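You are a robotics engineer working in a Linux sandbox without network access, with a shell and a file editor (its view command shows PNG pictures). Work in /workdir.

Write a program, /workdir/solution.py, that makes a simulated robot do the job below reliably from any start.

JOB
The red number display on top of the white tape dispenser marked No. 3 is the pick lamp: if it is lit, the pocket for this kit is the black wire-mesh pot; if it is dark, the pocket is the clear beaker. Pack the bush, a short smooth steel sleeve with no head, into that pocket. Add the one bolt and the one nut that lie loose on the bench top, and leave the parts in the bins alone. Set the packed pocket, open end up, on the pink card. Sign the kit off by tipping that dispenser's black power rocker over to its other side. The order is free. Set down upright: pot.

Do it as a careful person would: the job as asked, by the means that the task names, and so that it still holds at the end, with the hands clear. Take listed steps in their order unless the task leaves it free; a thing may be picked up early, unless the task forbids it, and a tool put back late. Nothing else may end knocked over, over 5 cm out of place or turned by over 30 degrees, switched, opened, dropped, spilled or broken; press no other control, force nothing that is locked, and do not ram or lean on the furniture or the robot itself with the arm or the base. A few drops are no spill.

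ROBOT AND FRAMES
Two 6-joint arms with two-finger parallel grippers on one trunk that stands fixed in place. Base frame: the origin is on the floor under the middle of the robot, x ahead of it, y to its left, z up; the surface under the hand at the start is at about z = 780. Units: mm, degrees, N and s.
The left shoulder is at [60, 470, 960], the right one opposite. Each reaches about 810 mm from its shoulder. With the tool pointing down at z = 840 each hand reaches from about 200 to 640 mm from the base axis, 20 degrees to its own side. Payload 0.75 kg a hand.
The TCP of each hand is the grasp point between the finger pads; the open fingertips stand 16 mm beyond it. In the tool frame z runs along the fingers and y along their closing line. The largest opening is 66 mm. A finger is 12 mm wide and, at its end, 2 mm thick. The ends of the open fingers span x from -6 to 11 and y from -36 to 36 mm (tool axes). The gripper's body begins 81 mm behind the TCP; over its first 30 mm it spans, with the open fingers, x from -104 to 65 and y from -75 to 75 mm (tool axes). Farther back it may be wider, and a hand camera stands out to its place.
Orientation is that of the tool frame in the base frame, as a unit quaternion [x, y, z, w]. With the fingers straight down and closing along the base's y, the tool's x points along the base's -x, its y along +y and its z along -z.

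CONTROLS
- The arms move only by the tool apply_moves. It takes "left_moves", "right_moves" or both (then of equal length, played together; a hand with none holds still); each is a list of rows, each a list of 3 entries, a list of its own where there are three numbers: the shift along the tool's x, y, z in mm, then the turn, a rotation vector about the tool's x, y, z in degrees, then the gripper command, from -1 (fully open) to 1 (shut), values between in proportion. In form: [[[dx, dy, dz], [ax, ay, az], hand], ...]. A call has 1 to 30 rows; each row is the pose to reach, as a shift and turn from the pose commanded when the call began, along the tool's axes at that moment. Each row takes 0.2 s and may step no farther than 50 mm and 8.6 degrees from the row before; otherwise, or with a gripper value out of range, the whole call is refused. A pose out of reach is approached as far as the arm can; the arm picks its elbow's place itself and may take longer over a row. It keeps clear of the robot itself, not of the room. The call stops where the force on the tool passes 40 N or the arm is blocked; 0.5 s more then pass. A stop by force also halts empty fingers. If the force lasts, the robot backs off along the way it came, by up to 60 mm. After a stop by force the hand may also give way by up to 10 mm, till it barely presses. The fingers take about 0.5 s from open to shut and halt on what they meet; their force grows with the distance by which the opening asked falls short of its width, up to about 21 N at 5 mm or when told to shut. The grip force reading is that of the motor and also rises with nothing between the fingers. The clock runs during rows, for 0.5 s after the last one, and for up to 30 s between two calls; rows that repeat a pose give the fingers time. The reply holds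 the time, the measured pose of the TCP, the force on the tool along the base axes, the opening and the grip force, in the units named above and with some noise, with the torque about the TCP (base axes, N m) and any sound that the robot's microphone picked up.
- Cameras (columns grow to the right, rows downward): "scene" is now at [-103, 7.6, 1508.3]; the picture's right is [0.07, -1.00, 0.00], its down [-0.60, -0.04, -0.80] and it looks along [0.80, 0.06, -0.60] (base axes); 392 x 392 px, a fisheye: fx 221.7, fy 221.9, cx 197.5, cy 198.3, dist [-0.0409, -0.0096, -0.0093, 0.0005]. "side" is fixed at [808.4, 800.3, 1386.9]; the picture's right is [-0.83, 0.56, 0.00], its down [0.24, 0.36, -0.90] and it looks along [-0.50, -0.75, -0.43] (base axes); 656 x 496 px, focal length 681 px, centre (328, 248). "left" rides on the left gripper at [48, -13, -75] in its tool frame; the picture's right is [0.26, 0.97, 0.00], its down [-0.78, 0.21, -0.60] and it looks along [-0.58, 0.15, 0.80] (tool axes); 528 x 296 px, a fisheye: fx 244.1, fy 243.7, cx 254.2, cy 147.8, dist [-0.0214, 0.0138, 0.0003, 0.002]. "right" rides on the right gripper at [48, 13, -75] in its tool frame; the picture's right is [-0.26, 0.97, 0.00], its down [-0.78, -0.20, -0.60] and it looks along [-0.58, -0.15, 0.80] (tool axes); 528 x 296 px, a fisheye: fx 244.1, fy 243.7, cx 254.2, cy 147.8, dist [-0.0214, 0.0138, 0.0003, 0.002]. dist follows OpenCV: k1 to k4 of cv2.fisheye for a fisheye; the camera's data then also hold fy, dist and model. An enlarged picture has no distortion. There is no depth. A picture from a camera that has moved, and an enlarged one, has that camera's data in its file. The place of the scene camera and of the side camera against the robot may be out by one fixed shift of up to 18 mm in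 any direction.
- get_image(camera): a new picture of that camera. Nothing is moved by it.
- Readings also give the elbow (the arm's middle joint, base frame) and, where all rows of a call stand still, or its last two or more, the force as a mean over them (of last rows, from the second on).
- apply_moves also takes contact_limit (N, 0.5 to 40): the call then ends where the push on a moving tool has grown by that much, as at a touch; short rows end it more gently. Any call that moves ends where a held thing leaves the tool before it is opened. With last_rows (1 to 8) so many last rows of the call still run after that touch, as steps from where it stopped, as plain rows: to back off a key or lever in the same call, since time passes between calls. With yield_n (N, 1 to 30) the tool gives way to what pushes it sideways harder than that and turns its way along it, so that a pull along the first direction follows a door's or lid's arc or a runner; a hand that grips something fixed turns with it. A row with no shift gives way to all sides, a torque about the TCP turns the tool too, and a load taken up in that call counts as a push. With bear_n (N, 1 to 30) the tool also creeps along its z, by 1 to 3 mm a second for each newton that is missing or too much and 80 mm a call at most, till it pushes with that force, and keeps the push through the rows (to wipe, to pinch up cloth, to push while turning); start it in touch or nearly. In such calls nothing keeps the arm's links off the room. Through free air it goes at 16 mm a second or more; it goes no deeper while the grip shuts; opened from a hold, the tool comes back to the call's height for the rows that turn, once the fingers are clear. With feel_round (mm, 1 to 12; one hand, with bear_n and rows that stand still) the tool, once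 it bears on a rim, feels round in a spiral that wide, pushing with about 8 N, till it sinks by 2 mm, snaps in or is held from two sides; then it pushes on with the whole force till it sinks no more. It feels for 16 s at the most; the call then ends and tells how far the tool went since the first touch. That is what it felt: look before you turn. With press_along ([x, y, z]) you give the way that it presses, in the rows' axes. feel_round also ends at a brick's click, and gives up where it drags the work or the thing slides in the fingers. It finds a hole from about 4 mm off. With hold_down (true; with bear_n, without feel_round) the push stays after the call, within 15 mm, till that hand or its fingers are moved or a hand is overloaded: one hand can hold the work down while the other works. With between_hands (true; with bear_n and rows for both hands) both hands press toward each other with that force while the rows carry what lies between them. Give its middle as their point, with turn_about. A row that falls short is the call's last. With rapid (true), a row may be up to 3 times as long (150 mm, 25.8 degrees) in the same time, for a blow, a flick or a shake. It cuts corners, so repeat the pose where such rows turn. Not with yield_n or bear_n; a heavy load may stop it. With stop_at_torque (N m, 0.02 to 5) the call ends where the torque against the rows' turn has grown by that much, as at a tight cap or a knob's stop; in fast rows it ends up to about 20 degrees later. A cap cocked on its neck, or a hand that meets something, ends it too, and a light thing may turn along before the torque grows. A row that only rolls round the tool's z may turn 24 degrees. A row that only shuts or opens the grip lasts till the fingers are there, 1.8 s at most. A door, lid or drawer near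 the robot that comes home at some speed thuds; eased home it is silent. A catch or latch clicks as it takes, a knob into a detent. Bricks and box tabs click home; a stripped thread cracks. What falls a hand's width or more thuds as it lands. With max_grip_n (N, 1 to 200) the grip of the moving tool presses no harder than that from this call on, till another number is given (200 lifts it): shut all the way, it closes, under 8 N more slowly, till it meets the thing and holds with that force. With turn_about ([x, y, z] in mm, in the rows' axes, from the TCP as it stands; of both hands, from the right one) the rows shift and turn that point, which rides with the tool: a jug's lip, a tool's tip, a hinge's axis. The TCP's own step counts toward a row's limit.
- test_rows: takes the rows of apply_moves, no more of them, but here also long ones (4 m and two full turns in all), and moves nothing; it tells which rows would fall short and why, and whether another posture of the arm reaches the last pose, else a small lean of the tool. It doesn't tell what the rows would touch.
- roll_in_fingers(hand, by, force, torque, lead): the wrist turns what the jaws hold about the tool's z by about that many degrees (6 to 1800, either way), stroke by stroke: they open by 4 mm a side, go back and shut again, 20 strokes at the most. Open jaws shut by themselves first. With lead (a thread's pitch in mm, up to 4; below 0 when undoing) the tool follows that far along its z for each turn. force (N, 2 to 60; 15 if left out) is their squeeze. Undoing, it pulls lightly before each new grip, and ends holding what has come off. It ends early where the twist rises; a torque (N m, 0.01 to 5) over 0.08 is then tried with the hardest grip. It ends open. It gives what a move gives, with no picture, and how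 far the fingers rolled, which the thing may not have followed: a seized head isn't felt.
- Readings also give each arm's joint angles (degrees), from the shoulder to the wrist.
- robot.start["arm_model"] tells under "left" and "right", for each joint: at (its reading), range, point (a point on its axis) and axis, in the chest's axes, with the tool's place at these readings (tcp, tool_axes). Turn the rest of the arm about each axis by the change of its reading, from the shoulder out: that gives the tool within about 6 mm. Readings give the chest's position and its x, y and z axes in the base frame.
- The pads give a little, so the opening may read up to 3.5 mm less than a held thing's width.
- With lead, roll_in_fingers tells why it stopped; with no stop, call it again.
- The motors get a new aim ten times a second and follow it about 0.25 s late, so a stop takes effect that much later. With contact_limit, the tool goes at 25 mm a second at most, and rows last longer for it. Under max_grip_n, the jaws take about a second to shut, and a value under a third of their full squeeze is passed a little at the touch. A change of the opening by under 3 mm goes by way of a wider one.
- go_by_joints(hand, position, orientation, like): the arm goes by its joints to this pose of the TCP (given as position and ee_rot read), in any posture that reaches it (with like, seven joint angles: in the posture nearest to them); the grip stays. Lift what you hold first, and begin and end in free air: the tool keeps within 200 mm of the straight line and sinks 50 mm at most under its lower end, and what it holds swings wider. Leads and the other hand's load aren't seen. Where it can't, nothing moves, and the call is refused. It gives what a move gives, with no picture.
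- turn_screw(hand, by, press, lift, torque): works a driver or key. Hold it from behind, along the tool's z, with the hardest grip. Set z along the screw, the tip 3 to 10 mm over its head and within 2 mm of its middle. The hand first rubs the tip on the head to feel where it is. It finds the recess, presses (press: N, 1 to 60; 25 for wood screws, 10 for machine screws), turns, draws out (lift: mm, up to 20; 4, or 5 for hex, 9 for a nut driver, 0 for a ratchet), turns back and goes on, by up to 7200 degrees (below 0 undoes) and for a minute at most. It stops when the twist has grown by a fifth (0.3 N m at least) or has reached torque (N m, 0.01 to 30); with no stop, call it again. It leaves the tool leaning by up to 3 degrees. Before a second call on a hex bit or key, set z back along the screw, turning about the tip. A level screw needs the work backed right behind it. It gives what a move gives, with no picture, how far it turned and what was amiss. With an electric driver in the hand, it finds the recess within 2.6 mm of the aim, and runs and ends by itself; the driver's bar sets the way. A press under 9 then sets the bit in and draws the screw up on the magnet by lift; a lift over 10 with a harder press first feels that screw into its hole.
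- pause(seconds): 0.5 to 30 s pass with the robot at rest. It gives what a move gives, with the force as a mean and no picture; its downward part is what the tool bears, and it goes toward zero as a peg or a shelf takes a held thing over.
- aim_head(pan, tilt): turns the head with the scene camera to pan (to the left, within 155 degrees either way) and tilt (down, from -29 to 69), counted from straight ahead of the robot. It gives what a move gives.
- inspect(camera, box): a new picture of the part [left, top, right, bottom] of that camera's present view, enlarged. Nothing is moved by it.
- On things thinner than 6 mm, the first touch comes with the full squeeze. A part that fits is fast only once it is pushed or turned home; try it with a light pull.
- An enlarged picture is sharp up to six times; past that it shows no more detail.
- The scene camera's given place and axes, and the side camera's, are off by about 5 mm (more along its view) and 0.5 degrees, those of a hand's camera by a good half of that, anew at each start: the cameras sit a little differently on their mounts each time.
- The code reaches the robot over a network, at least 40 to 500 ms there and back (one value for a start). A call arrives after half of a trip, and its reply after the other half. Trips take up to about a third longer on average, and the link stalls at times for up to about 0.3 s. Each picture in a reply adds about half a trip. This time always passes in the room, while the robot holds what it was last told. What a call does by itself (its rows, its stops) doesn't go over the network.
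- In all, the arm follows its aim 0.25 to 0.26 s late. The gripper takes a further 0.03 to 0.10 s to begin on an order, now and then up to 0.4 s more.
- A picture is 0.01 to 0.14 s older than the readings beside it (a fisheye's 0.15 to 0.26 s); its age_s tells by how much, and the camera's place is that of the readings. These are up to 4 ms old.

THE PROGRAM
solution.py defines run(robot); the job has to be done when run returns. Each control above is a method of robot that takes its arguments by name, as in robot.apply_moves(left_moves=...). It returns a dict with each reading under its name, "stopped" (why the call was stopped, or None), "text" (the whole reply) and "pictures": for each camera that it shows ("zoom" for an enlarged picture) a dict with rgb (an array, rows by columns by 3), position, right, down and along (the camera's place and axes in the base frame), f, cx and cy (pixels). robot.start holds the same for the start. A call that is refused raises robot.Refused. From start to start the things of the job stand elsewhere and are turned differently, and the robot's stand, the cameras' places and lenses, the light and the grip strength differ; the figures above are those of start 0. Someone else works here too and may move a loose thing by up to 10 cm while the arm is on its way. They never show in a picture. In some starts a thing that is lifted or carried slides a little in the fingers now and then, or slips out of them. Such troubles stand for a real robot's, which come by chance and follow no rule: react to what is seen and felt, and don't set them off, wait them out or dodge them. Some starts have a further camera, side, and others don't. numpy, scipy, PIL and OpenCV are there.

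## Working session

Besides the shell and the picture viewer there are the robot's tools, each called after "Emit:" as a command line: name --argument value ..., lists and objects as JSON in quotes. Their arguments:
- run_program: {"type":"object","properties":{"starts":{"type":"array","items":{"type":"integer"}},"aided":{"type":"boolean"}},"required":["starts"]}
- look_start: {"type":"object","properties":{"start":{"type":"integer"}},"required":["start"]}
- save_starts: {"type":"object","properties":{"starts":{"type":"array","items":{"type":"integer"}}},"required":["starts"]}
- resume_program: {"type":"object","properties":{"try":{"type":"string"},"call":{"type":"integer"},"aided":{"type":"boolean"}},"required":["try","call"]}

Start 0 reads:
time_s: 0.0
left_position: [300.2, 469.8, 1162.9]
left_ee_rot: [-0.002, 1.0, 0.001, -0.003]
left_ft_force: [0.3, 0.0, -0.7]
left_moment: [-0.06, -0.06, -0.02]
left_opening: 66.1
left_gripper_force: 0.0
left_joint angles: [0.1, -19.1, 0.0, 89.6, -0.1, 109.8, 0.2]
left_elbow: [19.0, 469.9, 1264.2]
right_position: [301.9, -185.8, 1165.3]
right_ee_rot: [0.001, 1.0, -0.003, -0.002]
right_ft_force: [1.1, 1.0, 1.2]
right_moment: [-0.06, 0.01, -0.03]
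right_opening: 66.2
right_gripper_force: 0.0
right_joint angles: [49.7, 7.4, 0.0, 59.9, 0.0, 113.1, 49.7]
right_elbow: [122.7, -397.0, 1247.4]
chest position: [-0.1, -0.0, 959.8]
chest axes: [[1.0, -0.0002, 0.0], [0.0002, 1.0, 0.0], [0.0, 0.0, 1.0]]
head pan, tilt: [4.1, 36.8]
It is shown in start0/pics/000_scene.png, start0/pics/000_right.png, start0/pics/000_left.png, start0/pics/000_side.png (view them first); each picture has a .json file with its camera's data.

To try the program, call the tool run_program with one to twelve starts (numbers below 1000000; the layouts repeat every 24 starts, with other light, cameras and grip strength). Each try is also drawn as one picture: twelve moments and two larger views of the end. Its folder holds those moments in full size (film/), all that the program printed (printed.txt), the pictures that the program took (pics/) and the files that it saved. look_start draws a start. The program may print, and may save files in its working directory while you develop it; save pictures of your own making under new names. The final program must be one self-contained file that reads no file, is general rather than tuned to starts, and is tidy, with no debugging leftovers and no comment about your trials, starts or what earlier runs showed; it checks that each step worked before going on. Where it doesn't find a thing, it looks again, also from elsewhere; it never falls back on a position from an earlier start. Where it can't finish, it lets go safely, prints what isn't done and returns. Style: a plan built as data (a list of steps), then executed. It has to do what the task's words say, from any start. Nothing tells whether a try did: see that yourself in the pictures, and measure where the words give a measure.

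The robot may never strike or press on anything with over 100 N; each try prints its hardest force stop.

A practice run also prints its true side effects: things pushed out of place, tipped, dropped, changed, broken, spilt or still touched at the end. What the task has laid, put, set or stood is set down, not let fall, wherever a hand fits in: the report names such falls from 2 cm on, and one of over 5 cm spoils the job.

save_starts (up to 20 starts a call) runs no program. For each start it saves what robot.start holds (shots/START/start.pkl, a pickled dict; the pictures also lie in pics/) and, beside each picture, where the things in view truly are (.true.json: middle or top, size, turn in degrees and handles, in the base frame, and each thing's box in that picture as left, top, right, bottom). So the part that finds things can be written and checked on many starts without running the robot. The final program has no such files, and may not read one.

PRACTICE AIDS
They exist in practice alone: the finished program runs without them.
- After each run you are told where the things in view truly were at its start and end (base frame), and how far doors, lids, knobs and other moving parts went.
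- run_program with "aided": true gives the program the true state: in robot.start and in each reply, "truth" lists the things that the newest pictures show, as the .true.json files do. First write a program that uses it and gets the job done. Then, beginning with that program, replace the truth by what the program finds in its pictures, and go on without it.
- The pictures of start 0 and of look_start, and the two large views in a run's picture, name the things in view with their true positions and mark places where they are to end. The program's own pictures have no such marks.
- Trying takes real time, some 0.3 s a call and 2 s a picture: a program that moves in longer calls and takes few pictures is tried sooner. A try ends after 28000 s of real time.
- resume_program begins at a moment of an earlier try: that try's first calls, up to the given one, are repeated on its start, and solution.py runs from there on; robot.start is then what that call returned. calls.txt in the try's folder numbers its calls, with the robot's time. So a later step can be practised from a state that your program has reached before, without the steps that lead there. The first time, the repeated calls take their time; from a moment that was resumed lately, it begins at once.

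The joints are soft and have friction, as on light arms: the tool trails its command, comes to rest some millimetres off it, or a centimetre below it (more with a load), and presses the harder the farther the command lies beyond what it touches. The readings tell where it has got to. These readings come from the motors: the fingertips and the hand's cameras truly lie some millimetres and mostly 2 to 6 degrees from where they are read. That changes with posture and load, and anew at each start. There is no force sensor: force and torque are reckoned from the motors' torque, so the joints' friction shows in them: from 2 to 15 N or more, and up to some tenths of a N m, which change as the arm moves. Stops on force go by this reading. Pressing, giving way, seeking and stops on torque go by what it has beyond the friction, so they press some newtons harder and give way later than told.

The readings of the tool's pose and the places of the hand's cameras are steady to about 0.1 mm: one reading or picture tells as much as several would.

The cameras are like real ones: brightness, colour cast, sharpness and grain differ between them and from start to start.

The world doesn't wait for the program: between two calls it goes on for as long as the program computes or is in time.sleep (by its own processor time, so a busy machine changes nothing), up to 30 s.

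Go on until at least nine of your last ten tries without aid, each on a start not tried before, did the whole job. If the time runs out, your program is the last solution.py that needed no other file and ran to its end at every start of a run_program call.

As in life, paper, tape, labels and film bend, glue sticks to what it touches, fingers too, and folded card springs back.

```bash
cd /workdir; ls -laR . | head -50; cat start0/pics/*.json; nproc; free -g; python3 -c "import sys, cv2, scipy, numpy; print(sys.version, cv2.__version__, scipy.__version__, numpy.__version__)"; pip list 2>/dev/null
```

```text
.:
total 16
drwxr-xr-x  4 agent agent 4096 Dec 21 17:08 .
drwxr-xr-x 22 root  root  4096 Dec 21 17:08 ..
drwxr-xr-x  2 agent agent 4096 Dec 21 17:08 pics
drwxr-xr-x  3 agent agent 4096 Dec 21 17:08 start0

./pics:
total 8
drwxr-xr-x 2 agent agent 4096 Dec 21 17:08 .
drwxr-xr-x 4 agent agent 4096 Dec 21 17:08 ..

./start0:
total 12
drwxr-xr-x 3 agent agent 4096 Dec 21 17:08 .
drwxr-xr-x 4 agent agent 4096 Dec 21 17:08 ..
drwxr-xr-x 2 agent agent 4096 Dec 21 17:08 pics

./start0/pics:
total 1044
drwxr-xr-x 2 agent agent   4096 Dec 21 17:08 .
drwxr-xr-x 3 agent agent   4096 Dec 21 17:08 ..
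-rw-r--r-- 1 agent agent    271 Jan  1  1970 000_left.json
-rw-r--r-- 1 agent agent 208434 Jan  1  1970 000_left.png
-rw-r--r-- 1 agent agent    273 Jan  1  1970 000_right.json
-rw-r--r-- 1 agent agent 202632 Jan  1  1970 000_right.png
-rw-r--r-- 1 agent agent    272 Jan  1  1970 000_scene.json
-rw-r--r-- 1 agent agent 193268 Jan  1  1970 000_scene.png
-rw-r--r-- 1 agent agent    196 Jan  1  1970 000_side.json
-rw-r--r-- 1 agent agent 433000 Jan  1  1970 000_side.png
{"position": [251.9, 456.7, 1237.9], "right": [-0.2593, 0.9657, 0.0035], "down": [0.7785, 0.2069, 0.5925], "along": [0.5714, 0.1564, -0.8055], "f": 244.1, "cx": 254.2, "cy": 147.8, "fy": 243.7, "dist": [-0.0214, 0.0138, 0.0003, 0.002], "model": "fisheye", "age_s": 0.192}{"position": [253.9, -173.4, 1240.6], "right": [0.2574, 0.9663, -0.0064], "down": [0.7781, -0.2034, 0.5943], "along": [0.5729, -0.158, -0.8042], "f": 244.1, "cx": 254.2, "cy": 147.8, "fy": 243.7, "dist": [-0.0214, 0.0138, 0.0003, 0.002], "model": "fisheye", "age_s": 0.215}{"position": [-103.0, 7.6, 1508.3], "right": [0.072, -0.9974, 0.0], "down": [-0.5972, -0.0431, -0.8009], "along": [0.7988, 0.0576, -0.5988], "f": 221.7, "cx": 197.5, "cy": 198.3, "fy": 221.9, "dist": [-0.0409, -0.0096, -0.0093, 0.0005], "model": "fisheye", "age_s": 0.179}{"position": [808.4, 800.3, 1386.9], "right": [-0.8302, 0.5575, 0.0], "down": [0.2422, 0.3607, -0.9007], "along": [-0.5021, -0.7477, -0.4345], "f": 680.7, "cx": 328.0, "cy": 248.0, "age_s": 0.047}2
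               total        used        free      shared  buff/cache   available
Mem:               3           0           3           0           0           3
Swap:              0           0           0
3.13.15 (main, Aug  5 2026, 12:25:43) [GCC 15.3.0] 4.12.0 1.16.1 2.3.5
```

View /workdir/start0/pics/000_scene.png

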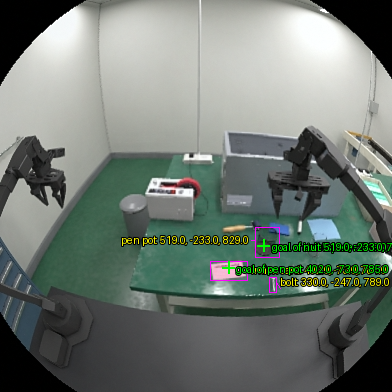

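View /workdir/start0/pics/000_right.png

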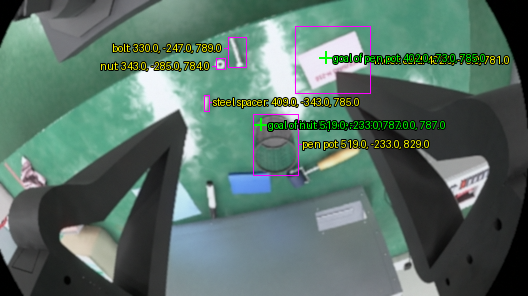

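View /workdir/start0/pics/000_left.png

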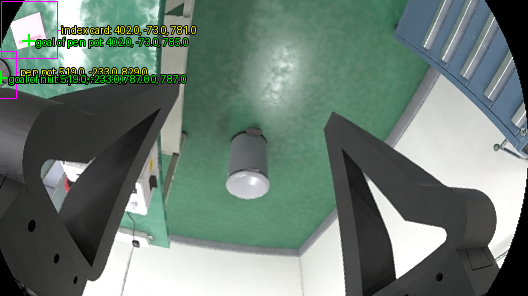

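View /workdir/start0/pics/000_side.png

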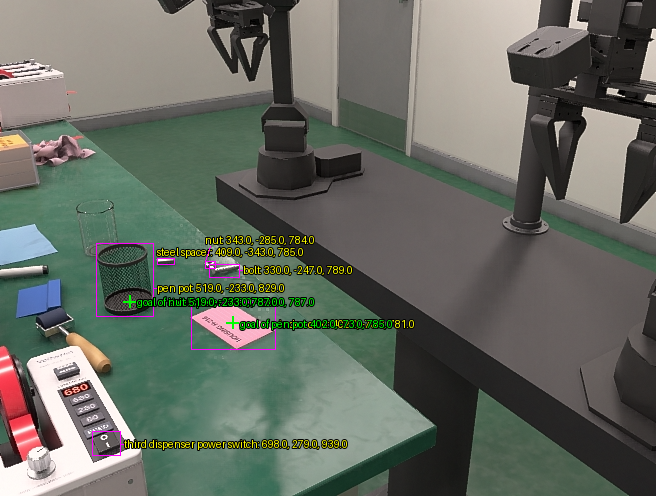

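Emit:
save_starts --starts '[0,1,2,3,4,5,6,7,8,9,10,11,12,13,14,15,16,17,18,19]'

```text
shots/0: start.pkl, pics/000_scene.true.json, pics/000_right.true.json, pics/000_left.true.json, pics/000_side.true.json
shots/1: start.pkl, pics/000_scene.true.json, pics/000_right.true.json, pics/000_left.true.json, pics/000_side.true.json
shots/2: start.pkl, pics/000_scene.true.json, pics/000_right.true.json, pics/000_left.true.json, pics/000_side.true.json
shots/3: start.pkl, pics/000_scene.true.json, pics/000_right.true.json, pics/000_left.true.json, pics/000_side.true.json
shots/4: start.pkl, pics/000_scene.true.json, pics/000_right.true.json, pics/000_left.true.json, pics/000_side.true.json
shots/5: start.pkl, pics/000_scene.true.json, pics/000_right.true.json, pics/000_left.true.json, pics/000_side.true.json
shots/6: start.pkl, pics/000_scene.true.json, pics/000_right.true.json, pics/000_left.true.json, pics/000_side.true.json
shots/7: start.pkl, pics/000_scene.true.json, pics/000_right.true.json, pics/000_left.true.json, pics/000_side.true.json
shots/8: start.pkl, pics/000_scene.true.json, pics/000_right.true.json, pics/000_left.true.json, pics/000_side.true.json
shots/9: start.pkl, pics/000_scene.true.json, pics/000_right.true.json, pics/000_left.true.json, pics/000_side.true.json
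shots/10: start.pkl, pics/000_scene.true.json, pics/000_right.true.json, pics/000_left.true.json, pics/000_side.true.json
shots/11: start.pkl, pics/000_scene.true.json, pics/000_right.true.json, pics/000_left.true.json, pics/000_side.true.json
shots/12: start.pkl, pics/000_scene.true.json, pics/000_right.true.json, pics/000_left.true.json, pics/000_side.true.json
shots/13: start.pkl, pics/000_scene.true.json, pics/000_right.true.json, pics/000_left.true.json, pics/000_side.true.json
shots/14: start.pkl, pics/000_scene.true.json, pics/000_right.true.json, pics/000_left.true.json, pics/000_side.true.json
shots/15: start.pkl, pics/000_scene.true.json, pics/000_right.true.json, pics/000_left.true.json, pics/000_side.true.json
shots/16: start.pkl, pics/000_scene.true.json, pics/000_right.true.json, pics/000_left.true.json, pics/000_side.true.json
shots/17: start.pkl, pics/000_scene.true.json, pics/000_right.true.json, pics/000_left.true.json, pics/000_side.true.json
shots/18: start.pkl, pics/000_scene.true.json, pics/000_right.true.json, pics/000_left.true.json, pics/000_side.true.json
shots/19: start.pkl, pics/000_scene.true.json, pics/000_right.true.json, pics/000_left.true.json, pics/000_side.true.json
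```

Emit:
save_starts --starts '[20,21,22,23]'

```text
shots/20: start.pkl, pics/000_scene.true.json, pics/000_right.true.json, pics/000_left.true.json, pics/000_side.true.json
shots/21: start.pkl, pics/000_scene.true.json, pics/000_right.true.json, pics/000_left.true.json, pics/000_side.true.json
shots/22: start.pkl, pics/000_scene.true.json, pics/000_right.true.json, pics/000_left.true.json, pics/000_side.true.json
shots/23: start.pkl, pics/000_scene.true.json, pics/000_right.true.json, pics/000_left.true.json, pics/000_side.true.json
```

```bash
cd /workdir; ls shots/0 shots/0/pics; for f in shots/0/pics/*.true.json; do echo $f; cat $f; echo; done; python3 -c "
import pickle, numpy as np
s=pickle.load(open('shots/0/start.pkl','rb'))
for k,v in s.items():
    if k=='pictures':
        for c,p in v.items(): print(c,{a:(b.shape if a=='rgb' else b) for a,b in p.items()})
    else: print(k,v)
"
```

```text
shots/0:
pics
start.pkl

shots/0/pics:
000_left.json
000_left.png
000_left.true.json
000_right.json
000_right.png
000_right.true.json
000_scene.json
000_scene.png
000_scene.true.json
000_side.json
000_side.png
000_side.true.json
shots/0/pics/000_left.true.json
{"time_s": 0.0, "things": [{"name": "steel spacer", "centre": [409.0, -343.0, 785.0], "size": [32.0, 10.0, 11.0], "yaw": -24.0, "tilt": 0, "foot_top_z": [780.0, 791.0]}, {"name": "pen pot", "centre": [519.0, -233.0, 829.0], "size": [80.0, 80.0, 98.0], "yaw": -28.0, "tilt": 0, "foot_top_z": [780.0, 878.0], "box": [-20, 51, 16, 98]}, {"name": "bolt", "centre": [330.0, -247.0, 789.0], "size": [58.0, 20.0, 17.0], "yaw": 177.0, "tilt": 0, "foot_top_z": [780.0, 797.0]}, {"name": "nut", "centre": [343.0, -285.0, 784.0], "size": [19.0, 16.0, 8.0], "yaw": 41.0, "tilt": 0, "foot_top_z": [780.0, 788.0]}, {"name": "index card",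 "centre": [402.0, -73.0, 781.0], "size": [127.0, 76.0, 2.0], "yaw": -80.0, "tilt": 0, "foot_top_z": [780.0, 782.0], "box": [1, 1, 57, 58]}, {"name": "third dispenser power switch", "centre": [698.0, 279.0, 939.0], "handles": [[698.0, 287.0, 940.0]], "moves": "turns", "axis": [-1.0, 0.0, 0.0], "pivot": [698.0, 279.0, 938.0], "now": 7.0, "shut_open": [-7.0, 7.0]}]}
shots/0/pics/000_right.true.json
{"time_s": 0.0, "things": [{"name": "steel spacer", "centre": [409.0, -343.0, 785.0], "size": [32.0, 10.0, 11.0], "yaw": -24.0, "tilt": 0, "foot_top_z": [780.0, 791.0], "box": [204, 95, 209, 111]}, {"name": "pen pot", "centre": [519.0, -233.0, 829.0], "size": [80.0, 80.0, 98.0], "yaw": -28.0, "tilt": 0, "foot_top_z": [780.0, 878.0], "box": [253, 114, 298, 175]}, {"name": "bolt", "centre": [330.0, -247.0, 789.0], "size": [58.0, 20.0, 17.0], "yaw": 177.0, "tilt": 0, "foot_top_z": [780.0, 797.0], "box": [228, 37, 246, 67]}, {"name": "nut", "centre": [343.0, -285.0, 784.0], "size": [19.0, 16.0, 8.0], "yaw": 41.0, "tilt": 0, "foot_top_z": [780.0, 788.0], "box": [216, 58, 225, 69]}, {"name": "index card", "centre": [402.0, -73.0, 781.0], "size": [127.0, 76.0, 2.0], "yaw": -80.0, "tilt": 0, "foot_top_z": [780.0, 782.0], "box": [295, 26, 370, 93]}, {"name": "third dispenser power switch", "centre": [698.0, 279.0, 939.0], "handles": [[698.0, 287.0, 940.0]], "moves": "turns", "axis": [-1.0, 0.0, 0.0], "pivot": [698.0, 279.0, 938.0], "now": 7.0, "shut_open": [-7.0, 7.0]}]}
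shots/0/pics/000_scene.true.json
{"time_s": 0.0, "things": [{"name": "steel spacer", "centre": [409.0, -343.0, 785.0], "size": [32.0, 10.0, 11.0], "yaw": -24.0, "tilt": 0, "foot_top_z": [780.0, 791.0]}, {"name": "pen pot", "centre": [519.0, -233.0, 829.0], "size": [80.0, 80.0, 98.0], "yaw": -28.0, "tilt": 0, "foot_top_z": [780.0, 878.0], "box": [255, 227, 279, 257]}, {"name": "bolt", "centre": [330.0, -247.0, 789.0], "size": [58.0, 20.0, 17.0], "yaw": 177.0, "tilt": 0, "foot_top_z": [780.0, 797.0], "box": [269, 277, 276, 292]}, {"name": "nut", "centre": [343.0, -285.0, 784.0], "size": [19.0, 16.0, 8.0], "yaw": 41.0, "tilt": 0, "foot_top_z": [780.0, 788.0]}, {"name": "index card", "centre": [402.0, -73.0, 781.0], "size": [127.0, 76.0, 2.0], "yaw": -80.0, "tilt": 0, "foot_top_z": [780.0, 782.0], "box": [210, 261, 247, 280]}, {"name": "third dispenser power switch", "centre": [698.0, 279.0, 939.0], "handles": [[698.0, 287.0, 940.0]], "moves": "turns", "axis": [-1.0, 0.0, 0.0], "pivot": [698.0, 279.0, 938.0], "now": 7.0, "shut_open": [-7.0, 7.0]}]}
shots/0/pics/000_side.true.json
{"time_s": 0.0, "things": [{"name": "steel spacer", "centre": [409.0, -343.0, 785.0], "size": [32.0, 10.0, 11.0], "yaw": -24.0, "tilt": 0, "foot_top_z": [780.0, 791.0], "box": [157, 258, 174, 264]}, {"name": "pen pot", "centre": [519.0, -233.0, 829.0], "size": [80.0, 80.0, 98.0], "yaw": -28.0, "tilt": 0, "foot_top_z": [780.0, 878.0], "box": [96, 243, 153, 316]}, {"name": "bolt", "centre": [330.0, -247.0, 789.0], "size": [58.0, 20.0, 17.0], "yaw": 177.0, "tilt": 0, "foot_top_z": [780.0, 797.0], "box": [209, 264, 239, 277]}, {"name": "nut", "centre": [343.0, -285.0, 784.0], "size": [19.0, 16.0, 8.0], "yaw": 41.0, "tilt": 0, "foot_top_z": [780.0, 788.0], "box": [205, 261, 215, 268]}, {"name": "index card",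 "centre": [402.0, -73.0, 781.0], "size": [127.0, 76.0, 2.0], "yaw": -80.0, "tilt": 0, "foot_top_z": [780.0, 782.0], "box": [191, 302, 275, 349]}, {"name": "third dispenser power switch", "centre": [698.0, 279.0, 939.0], "handles": [[698.0, 287.0, 940.0]], "moves": "turns", "axis": [-1.0, 0.0, 0.0], "pivot": [698.0, 279.0, 938.0], "now": 7.0, "shut_open": [-7.0, 7.0], "box": [92, 431, 120, 455]}]}
stopped None
text time_s: 0.0
left_position: [300.2, 469.8, 1162.9]
left_ee_rot: [-0.002, 1.0, 0.001, -0.003]
left_ft_force: [0.3, 0.0, -0.7]
left_moment: [-0.06, -0.06, -0.02]
left_opening: 66.1
left_gripper_force: 0.0
left_joint angles: [0.1, -19.1, 0.0, 89.6, -0.1, 109.8, 0.2]
left_elbow: [19.0, 469.9, 1264.2]
right_position: [301.9, -185.8, 1165.3]
right_ee_rot: [0.001, 1.0, -0.003, -0.002]
right_ft_force: [1.1, 1.0, 1.2]
right_moment: [-0.06, 0.01, -0.03]
right_opening: 66.2
right_gripper_force: 0.0
right_joint angles: [49.7, 7.4, 0.0, 59.9, 0.0, 113.1, 49.7]
right_elbow: [122.7, -397.0, 1247.4]
chest position: [-0.1, -0.0, 959.8]
chest axes: [[1.0, -0.0002, 0.0], [0.0002, 1.0, 0.0], [0.0, 0.0, 1.0]]
head pan, tilt: [4.1, 36.8]
time_s 0.0
left_position [300.2, 469.8, 1162.9]
left_ee_rot [-0.002, 1.0, 0.001, -0.003]
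left_ft_force [0.3, 0.0, -0.7]
left_moment [-0.06, -0.06, -0.02]
left_opening 66.1
left_gripper_force 0.0
left_joint angles [0.1, -19.1, 0.0, 89.6, -0.1, 109.8, 0.2]
left_elbow [19.0, 469.9, 1264.2]
right_position [301.9, -185.8, 1165.3]
right_ee_rot [0.001, 1.0, -0.003, -0.002]
right_ft_force [1.1, 1.0, 1.2]
right_moment [-0.06, 0.01, -0.03]
right_opening 66.2
right_gripper_force 0.0
right_joint angles [49.7, 7.4, 0.0, 59.9, 0.0, 113.1, 49.7]
right_elbow [122.7, -397.0, 1247.4]
chest position [-0.1, -0.0, 959.8]
chest axes [[1.0, -0.0002, 0.0], [0.0002, 1.0, 0.0], [0.0, 0.0, 1.0]]
head pan, tilt [4.1, 36.8]
scene {'position': array([-103. ,    7.6, 1508.3]), 'right': array([ 0.072 , -0.9974,  0.    ]), 'down': array([-0.5972, -0.0431, -0.8009]), 'along': array([ 0.7988,  0.0576, -0.5988]), 'f': 221.7, 'cx': 197.5, 'cy': 198.3, 'fy': 221.9, 'dist': array([-0.0409, -0.0096, -0.0093,  0.0005]), 'model': 'fisheye', 'age_s': 0.179, 'rgb': (392, 392, 3)}
right {'position': array([ 253.9, -173.4, 1240.6]), 'right': array([ 0.2574,  0.9663, -0.0064]), 'down': array([ 0.7781, -0.2034,  0.5943]), 'along': array([ 0.5729, -0.158 , -0.8042]), 'f': 244.1, 'cx': 254.2, 'cy': 147.8, 'fy': 243.7, 'dist': array([-0.0214,  0.0138,  0.0003,  0.002 ]), 'model': 'fisheye', 'age_s': 0.215, 'rgb': (296, 528, 3)}
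left {'position': array([ 251.9,  456.7, 1237.9]), 'right': array([-0.2593,  0.9657,  0.0035]), 'down': array([0.7785, 0.2069, 0.5925]), 'along': array([ 0.5714,  0.1564, -0.8055]), 'f': 244.1, 'cx': 254.2, 'cy': 147.8, 'fy': 243.7, 'dist': array([-0.0214,  0.0138,  0.0003,  0.002 ]), 'model': 'fisheye', 'age_s': 0.192, 'rgb': (296, 528, 3)}
side {'position': array([ 808.4,  800.3, 1386.9]), 'right': array([-0.8302,  0.5575,  0.    ]), 'down': array([ 0.2422,  0.3607, -0.9007]), 'along': array([-0.5021, -0.7477, -0.4345]), 'f': 680.7, 'cx': 328.0, 'cy': 248.0, 'age_s': 0.047, 'rgb': (496, 656, 3)}
arm_model {'left': {'at': [0.06, -19.07, 0.0, 89.64, -0.07, 109.76, 0.21], 'range': [[-175.0, 175.0], [-104.0, 70.0], [0.0, 0.0], [2.0, 178.0], [-175.0, 175.0], [-105.0, 126.0], [-175.0, 175.0]], 'point': [[60.0, 470.0, -48.1], [60.0, 470.0, 0.0], [60.0, 470.0, 0.0], [18.3, 470.0, 303.0], [206.9, 469.8, 369.5], [301.2, 469.7, 402.8], [300.6, 469.9, 298.0]], 'axis': [[0.0, 0.0, -1.0], [0.0011, 1.0, 0.0], [0.0, 0.0, 0.0], [0.0011, 1.0, 0.0], [-0.9431, 0.001, -0.3326], [0.0007, 1.0, 0.0012], [0.0058, -0.0012, 1.0]], 'slides': [False, False, False, False, False, False, False], 'tcp': [300.1, 470.0, 203.0], 'tool_axes': [[-1.0, -0.0039, 0.005], [-0.0039, 1.0, 0.0012], [-0.005, 0.0012, -1.0]]}, 'right': {'at': [49.67, 7.44, 0.0, 59.91, -0.04, 113.07, 49.68], 'range': [[-175.0, 175.0], [-104.0, 70.0], [0.0, 0.0], [2.0, 178.0], [-175.0, 175.0], [-105.0, 126.0], [-175.0, 175.0]], 'point': [[60.0, -470.0, -48.0], [60.0, -470.0, 0.0], [60.0, -470.0, 0.0], [123.4, -395.4, 289.8], [242.8, -254.6, 366.7], [302.6, -184.3, 405.2], [302.1, -184.9, 300.5]], 'axis': [[0.0, 0.0, 1.0], [-0.7624, 0.6472, 0.0], [0.0, 0.0, 0.0], [-0.7624, 0.6472, 0.0], [0.5973, 0.7036, 0.385], [-0.7622, 0.6474, -0.0007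], [-0.0043, -0.0061, -1.0]], 'slides': [False, False, False, False, False, False, False], 'tcp': [301.8, -185.5, 205.5], 'tool_axes': [[-1.0, 0.0012, 0.0035], [0.0012, 1.0, -0.0061], [-0.0035, -0.0061, -1.0]]}}
```

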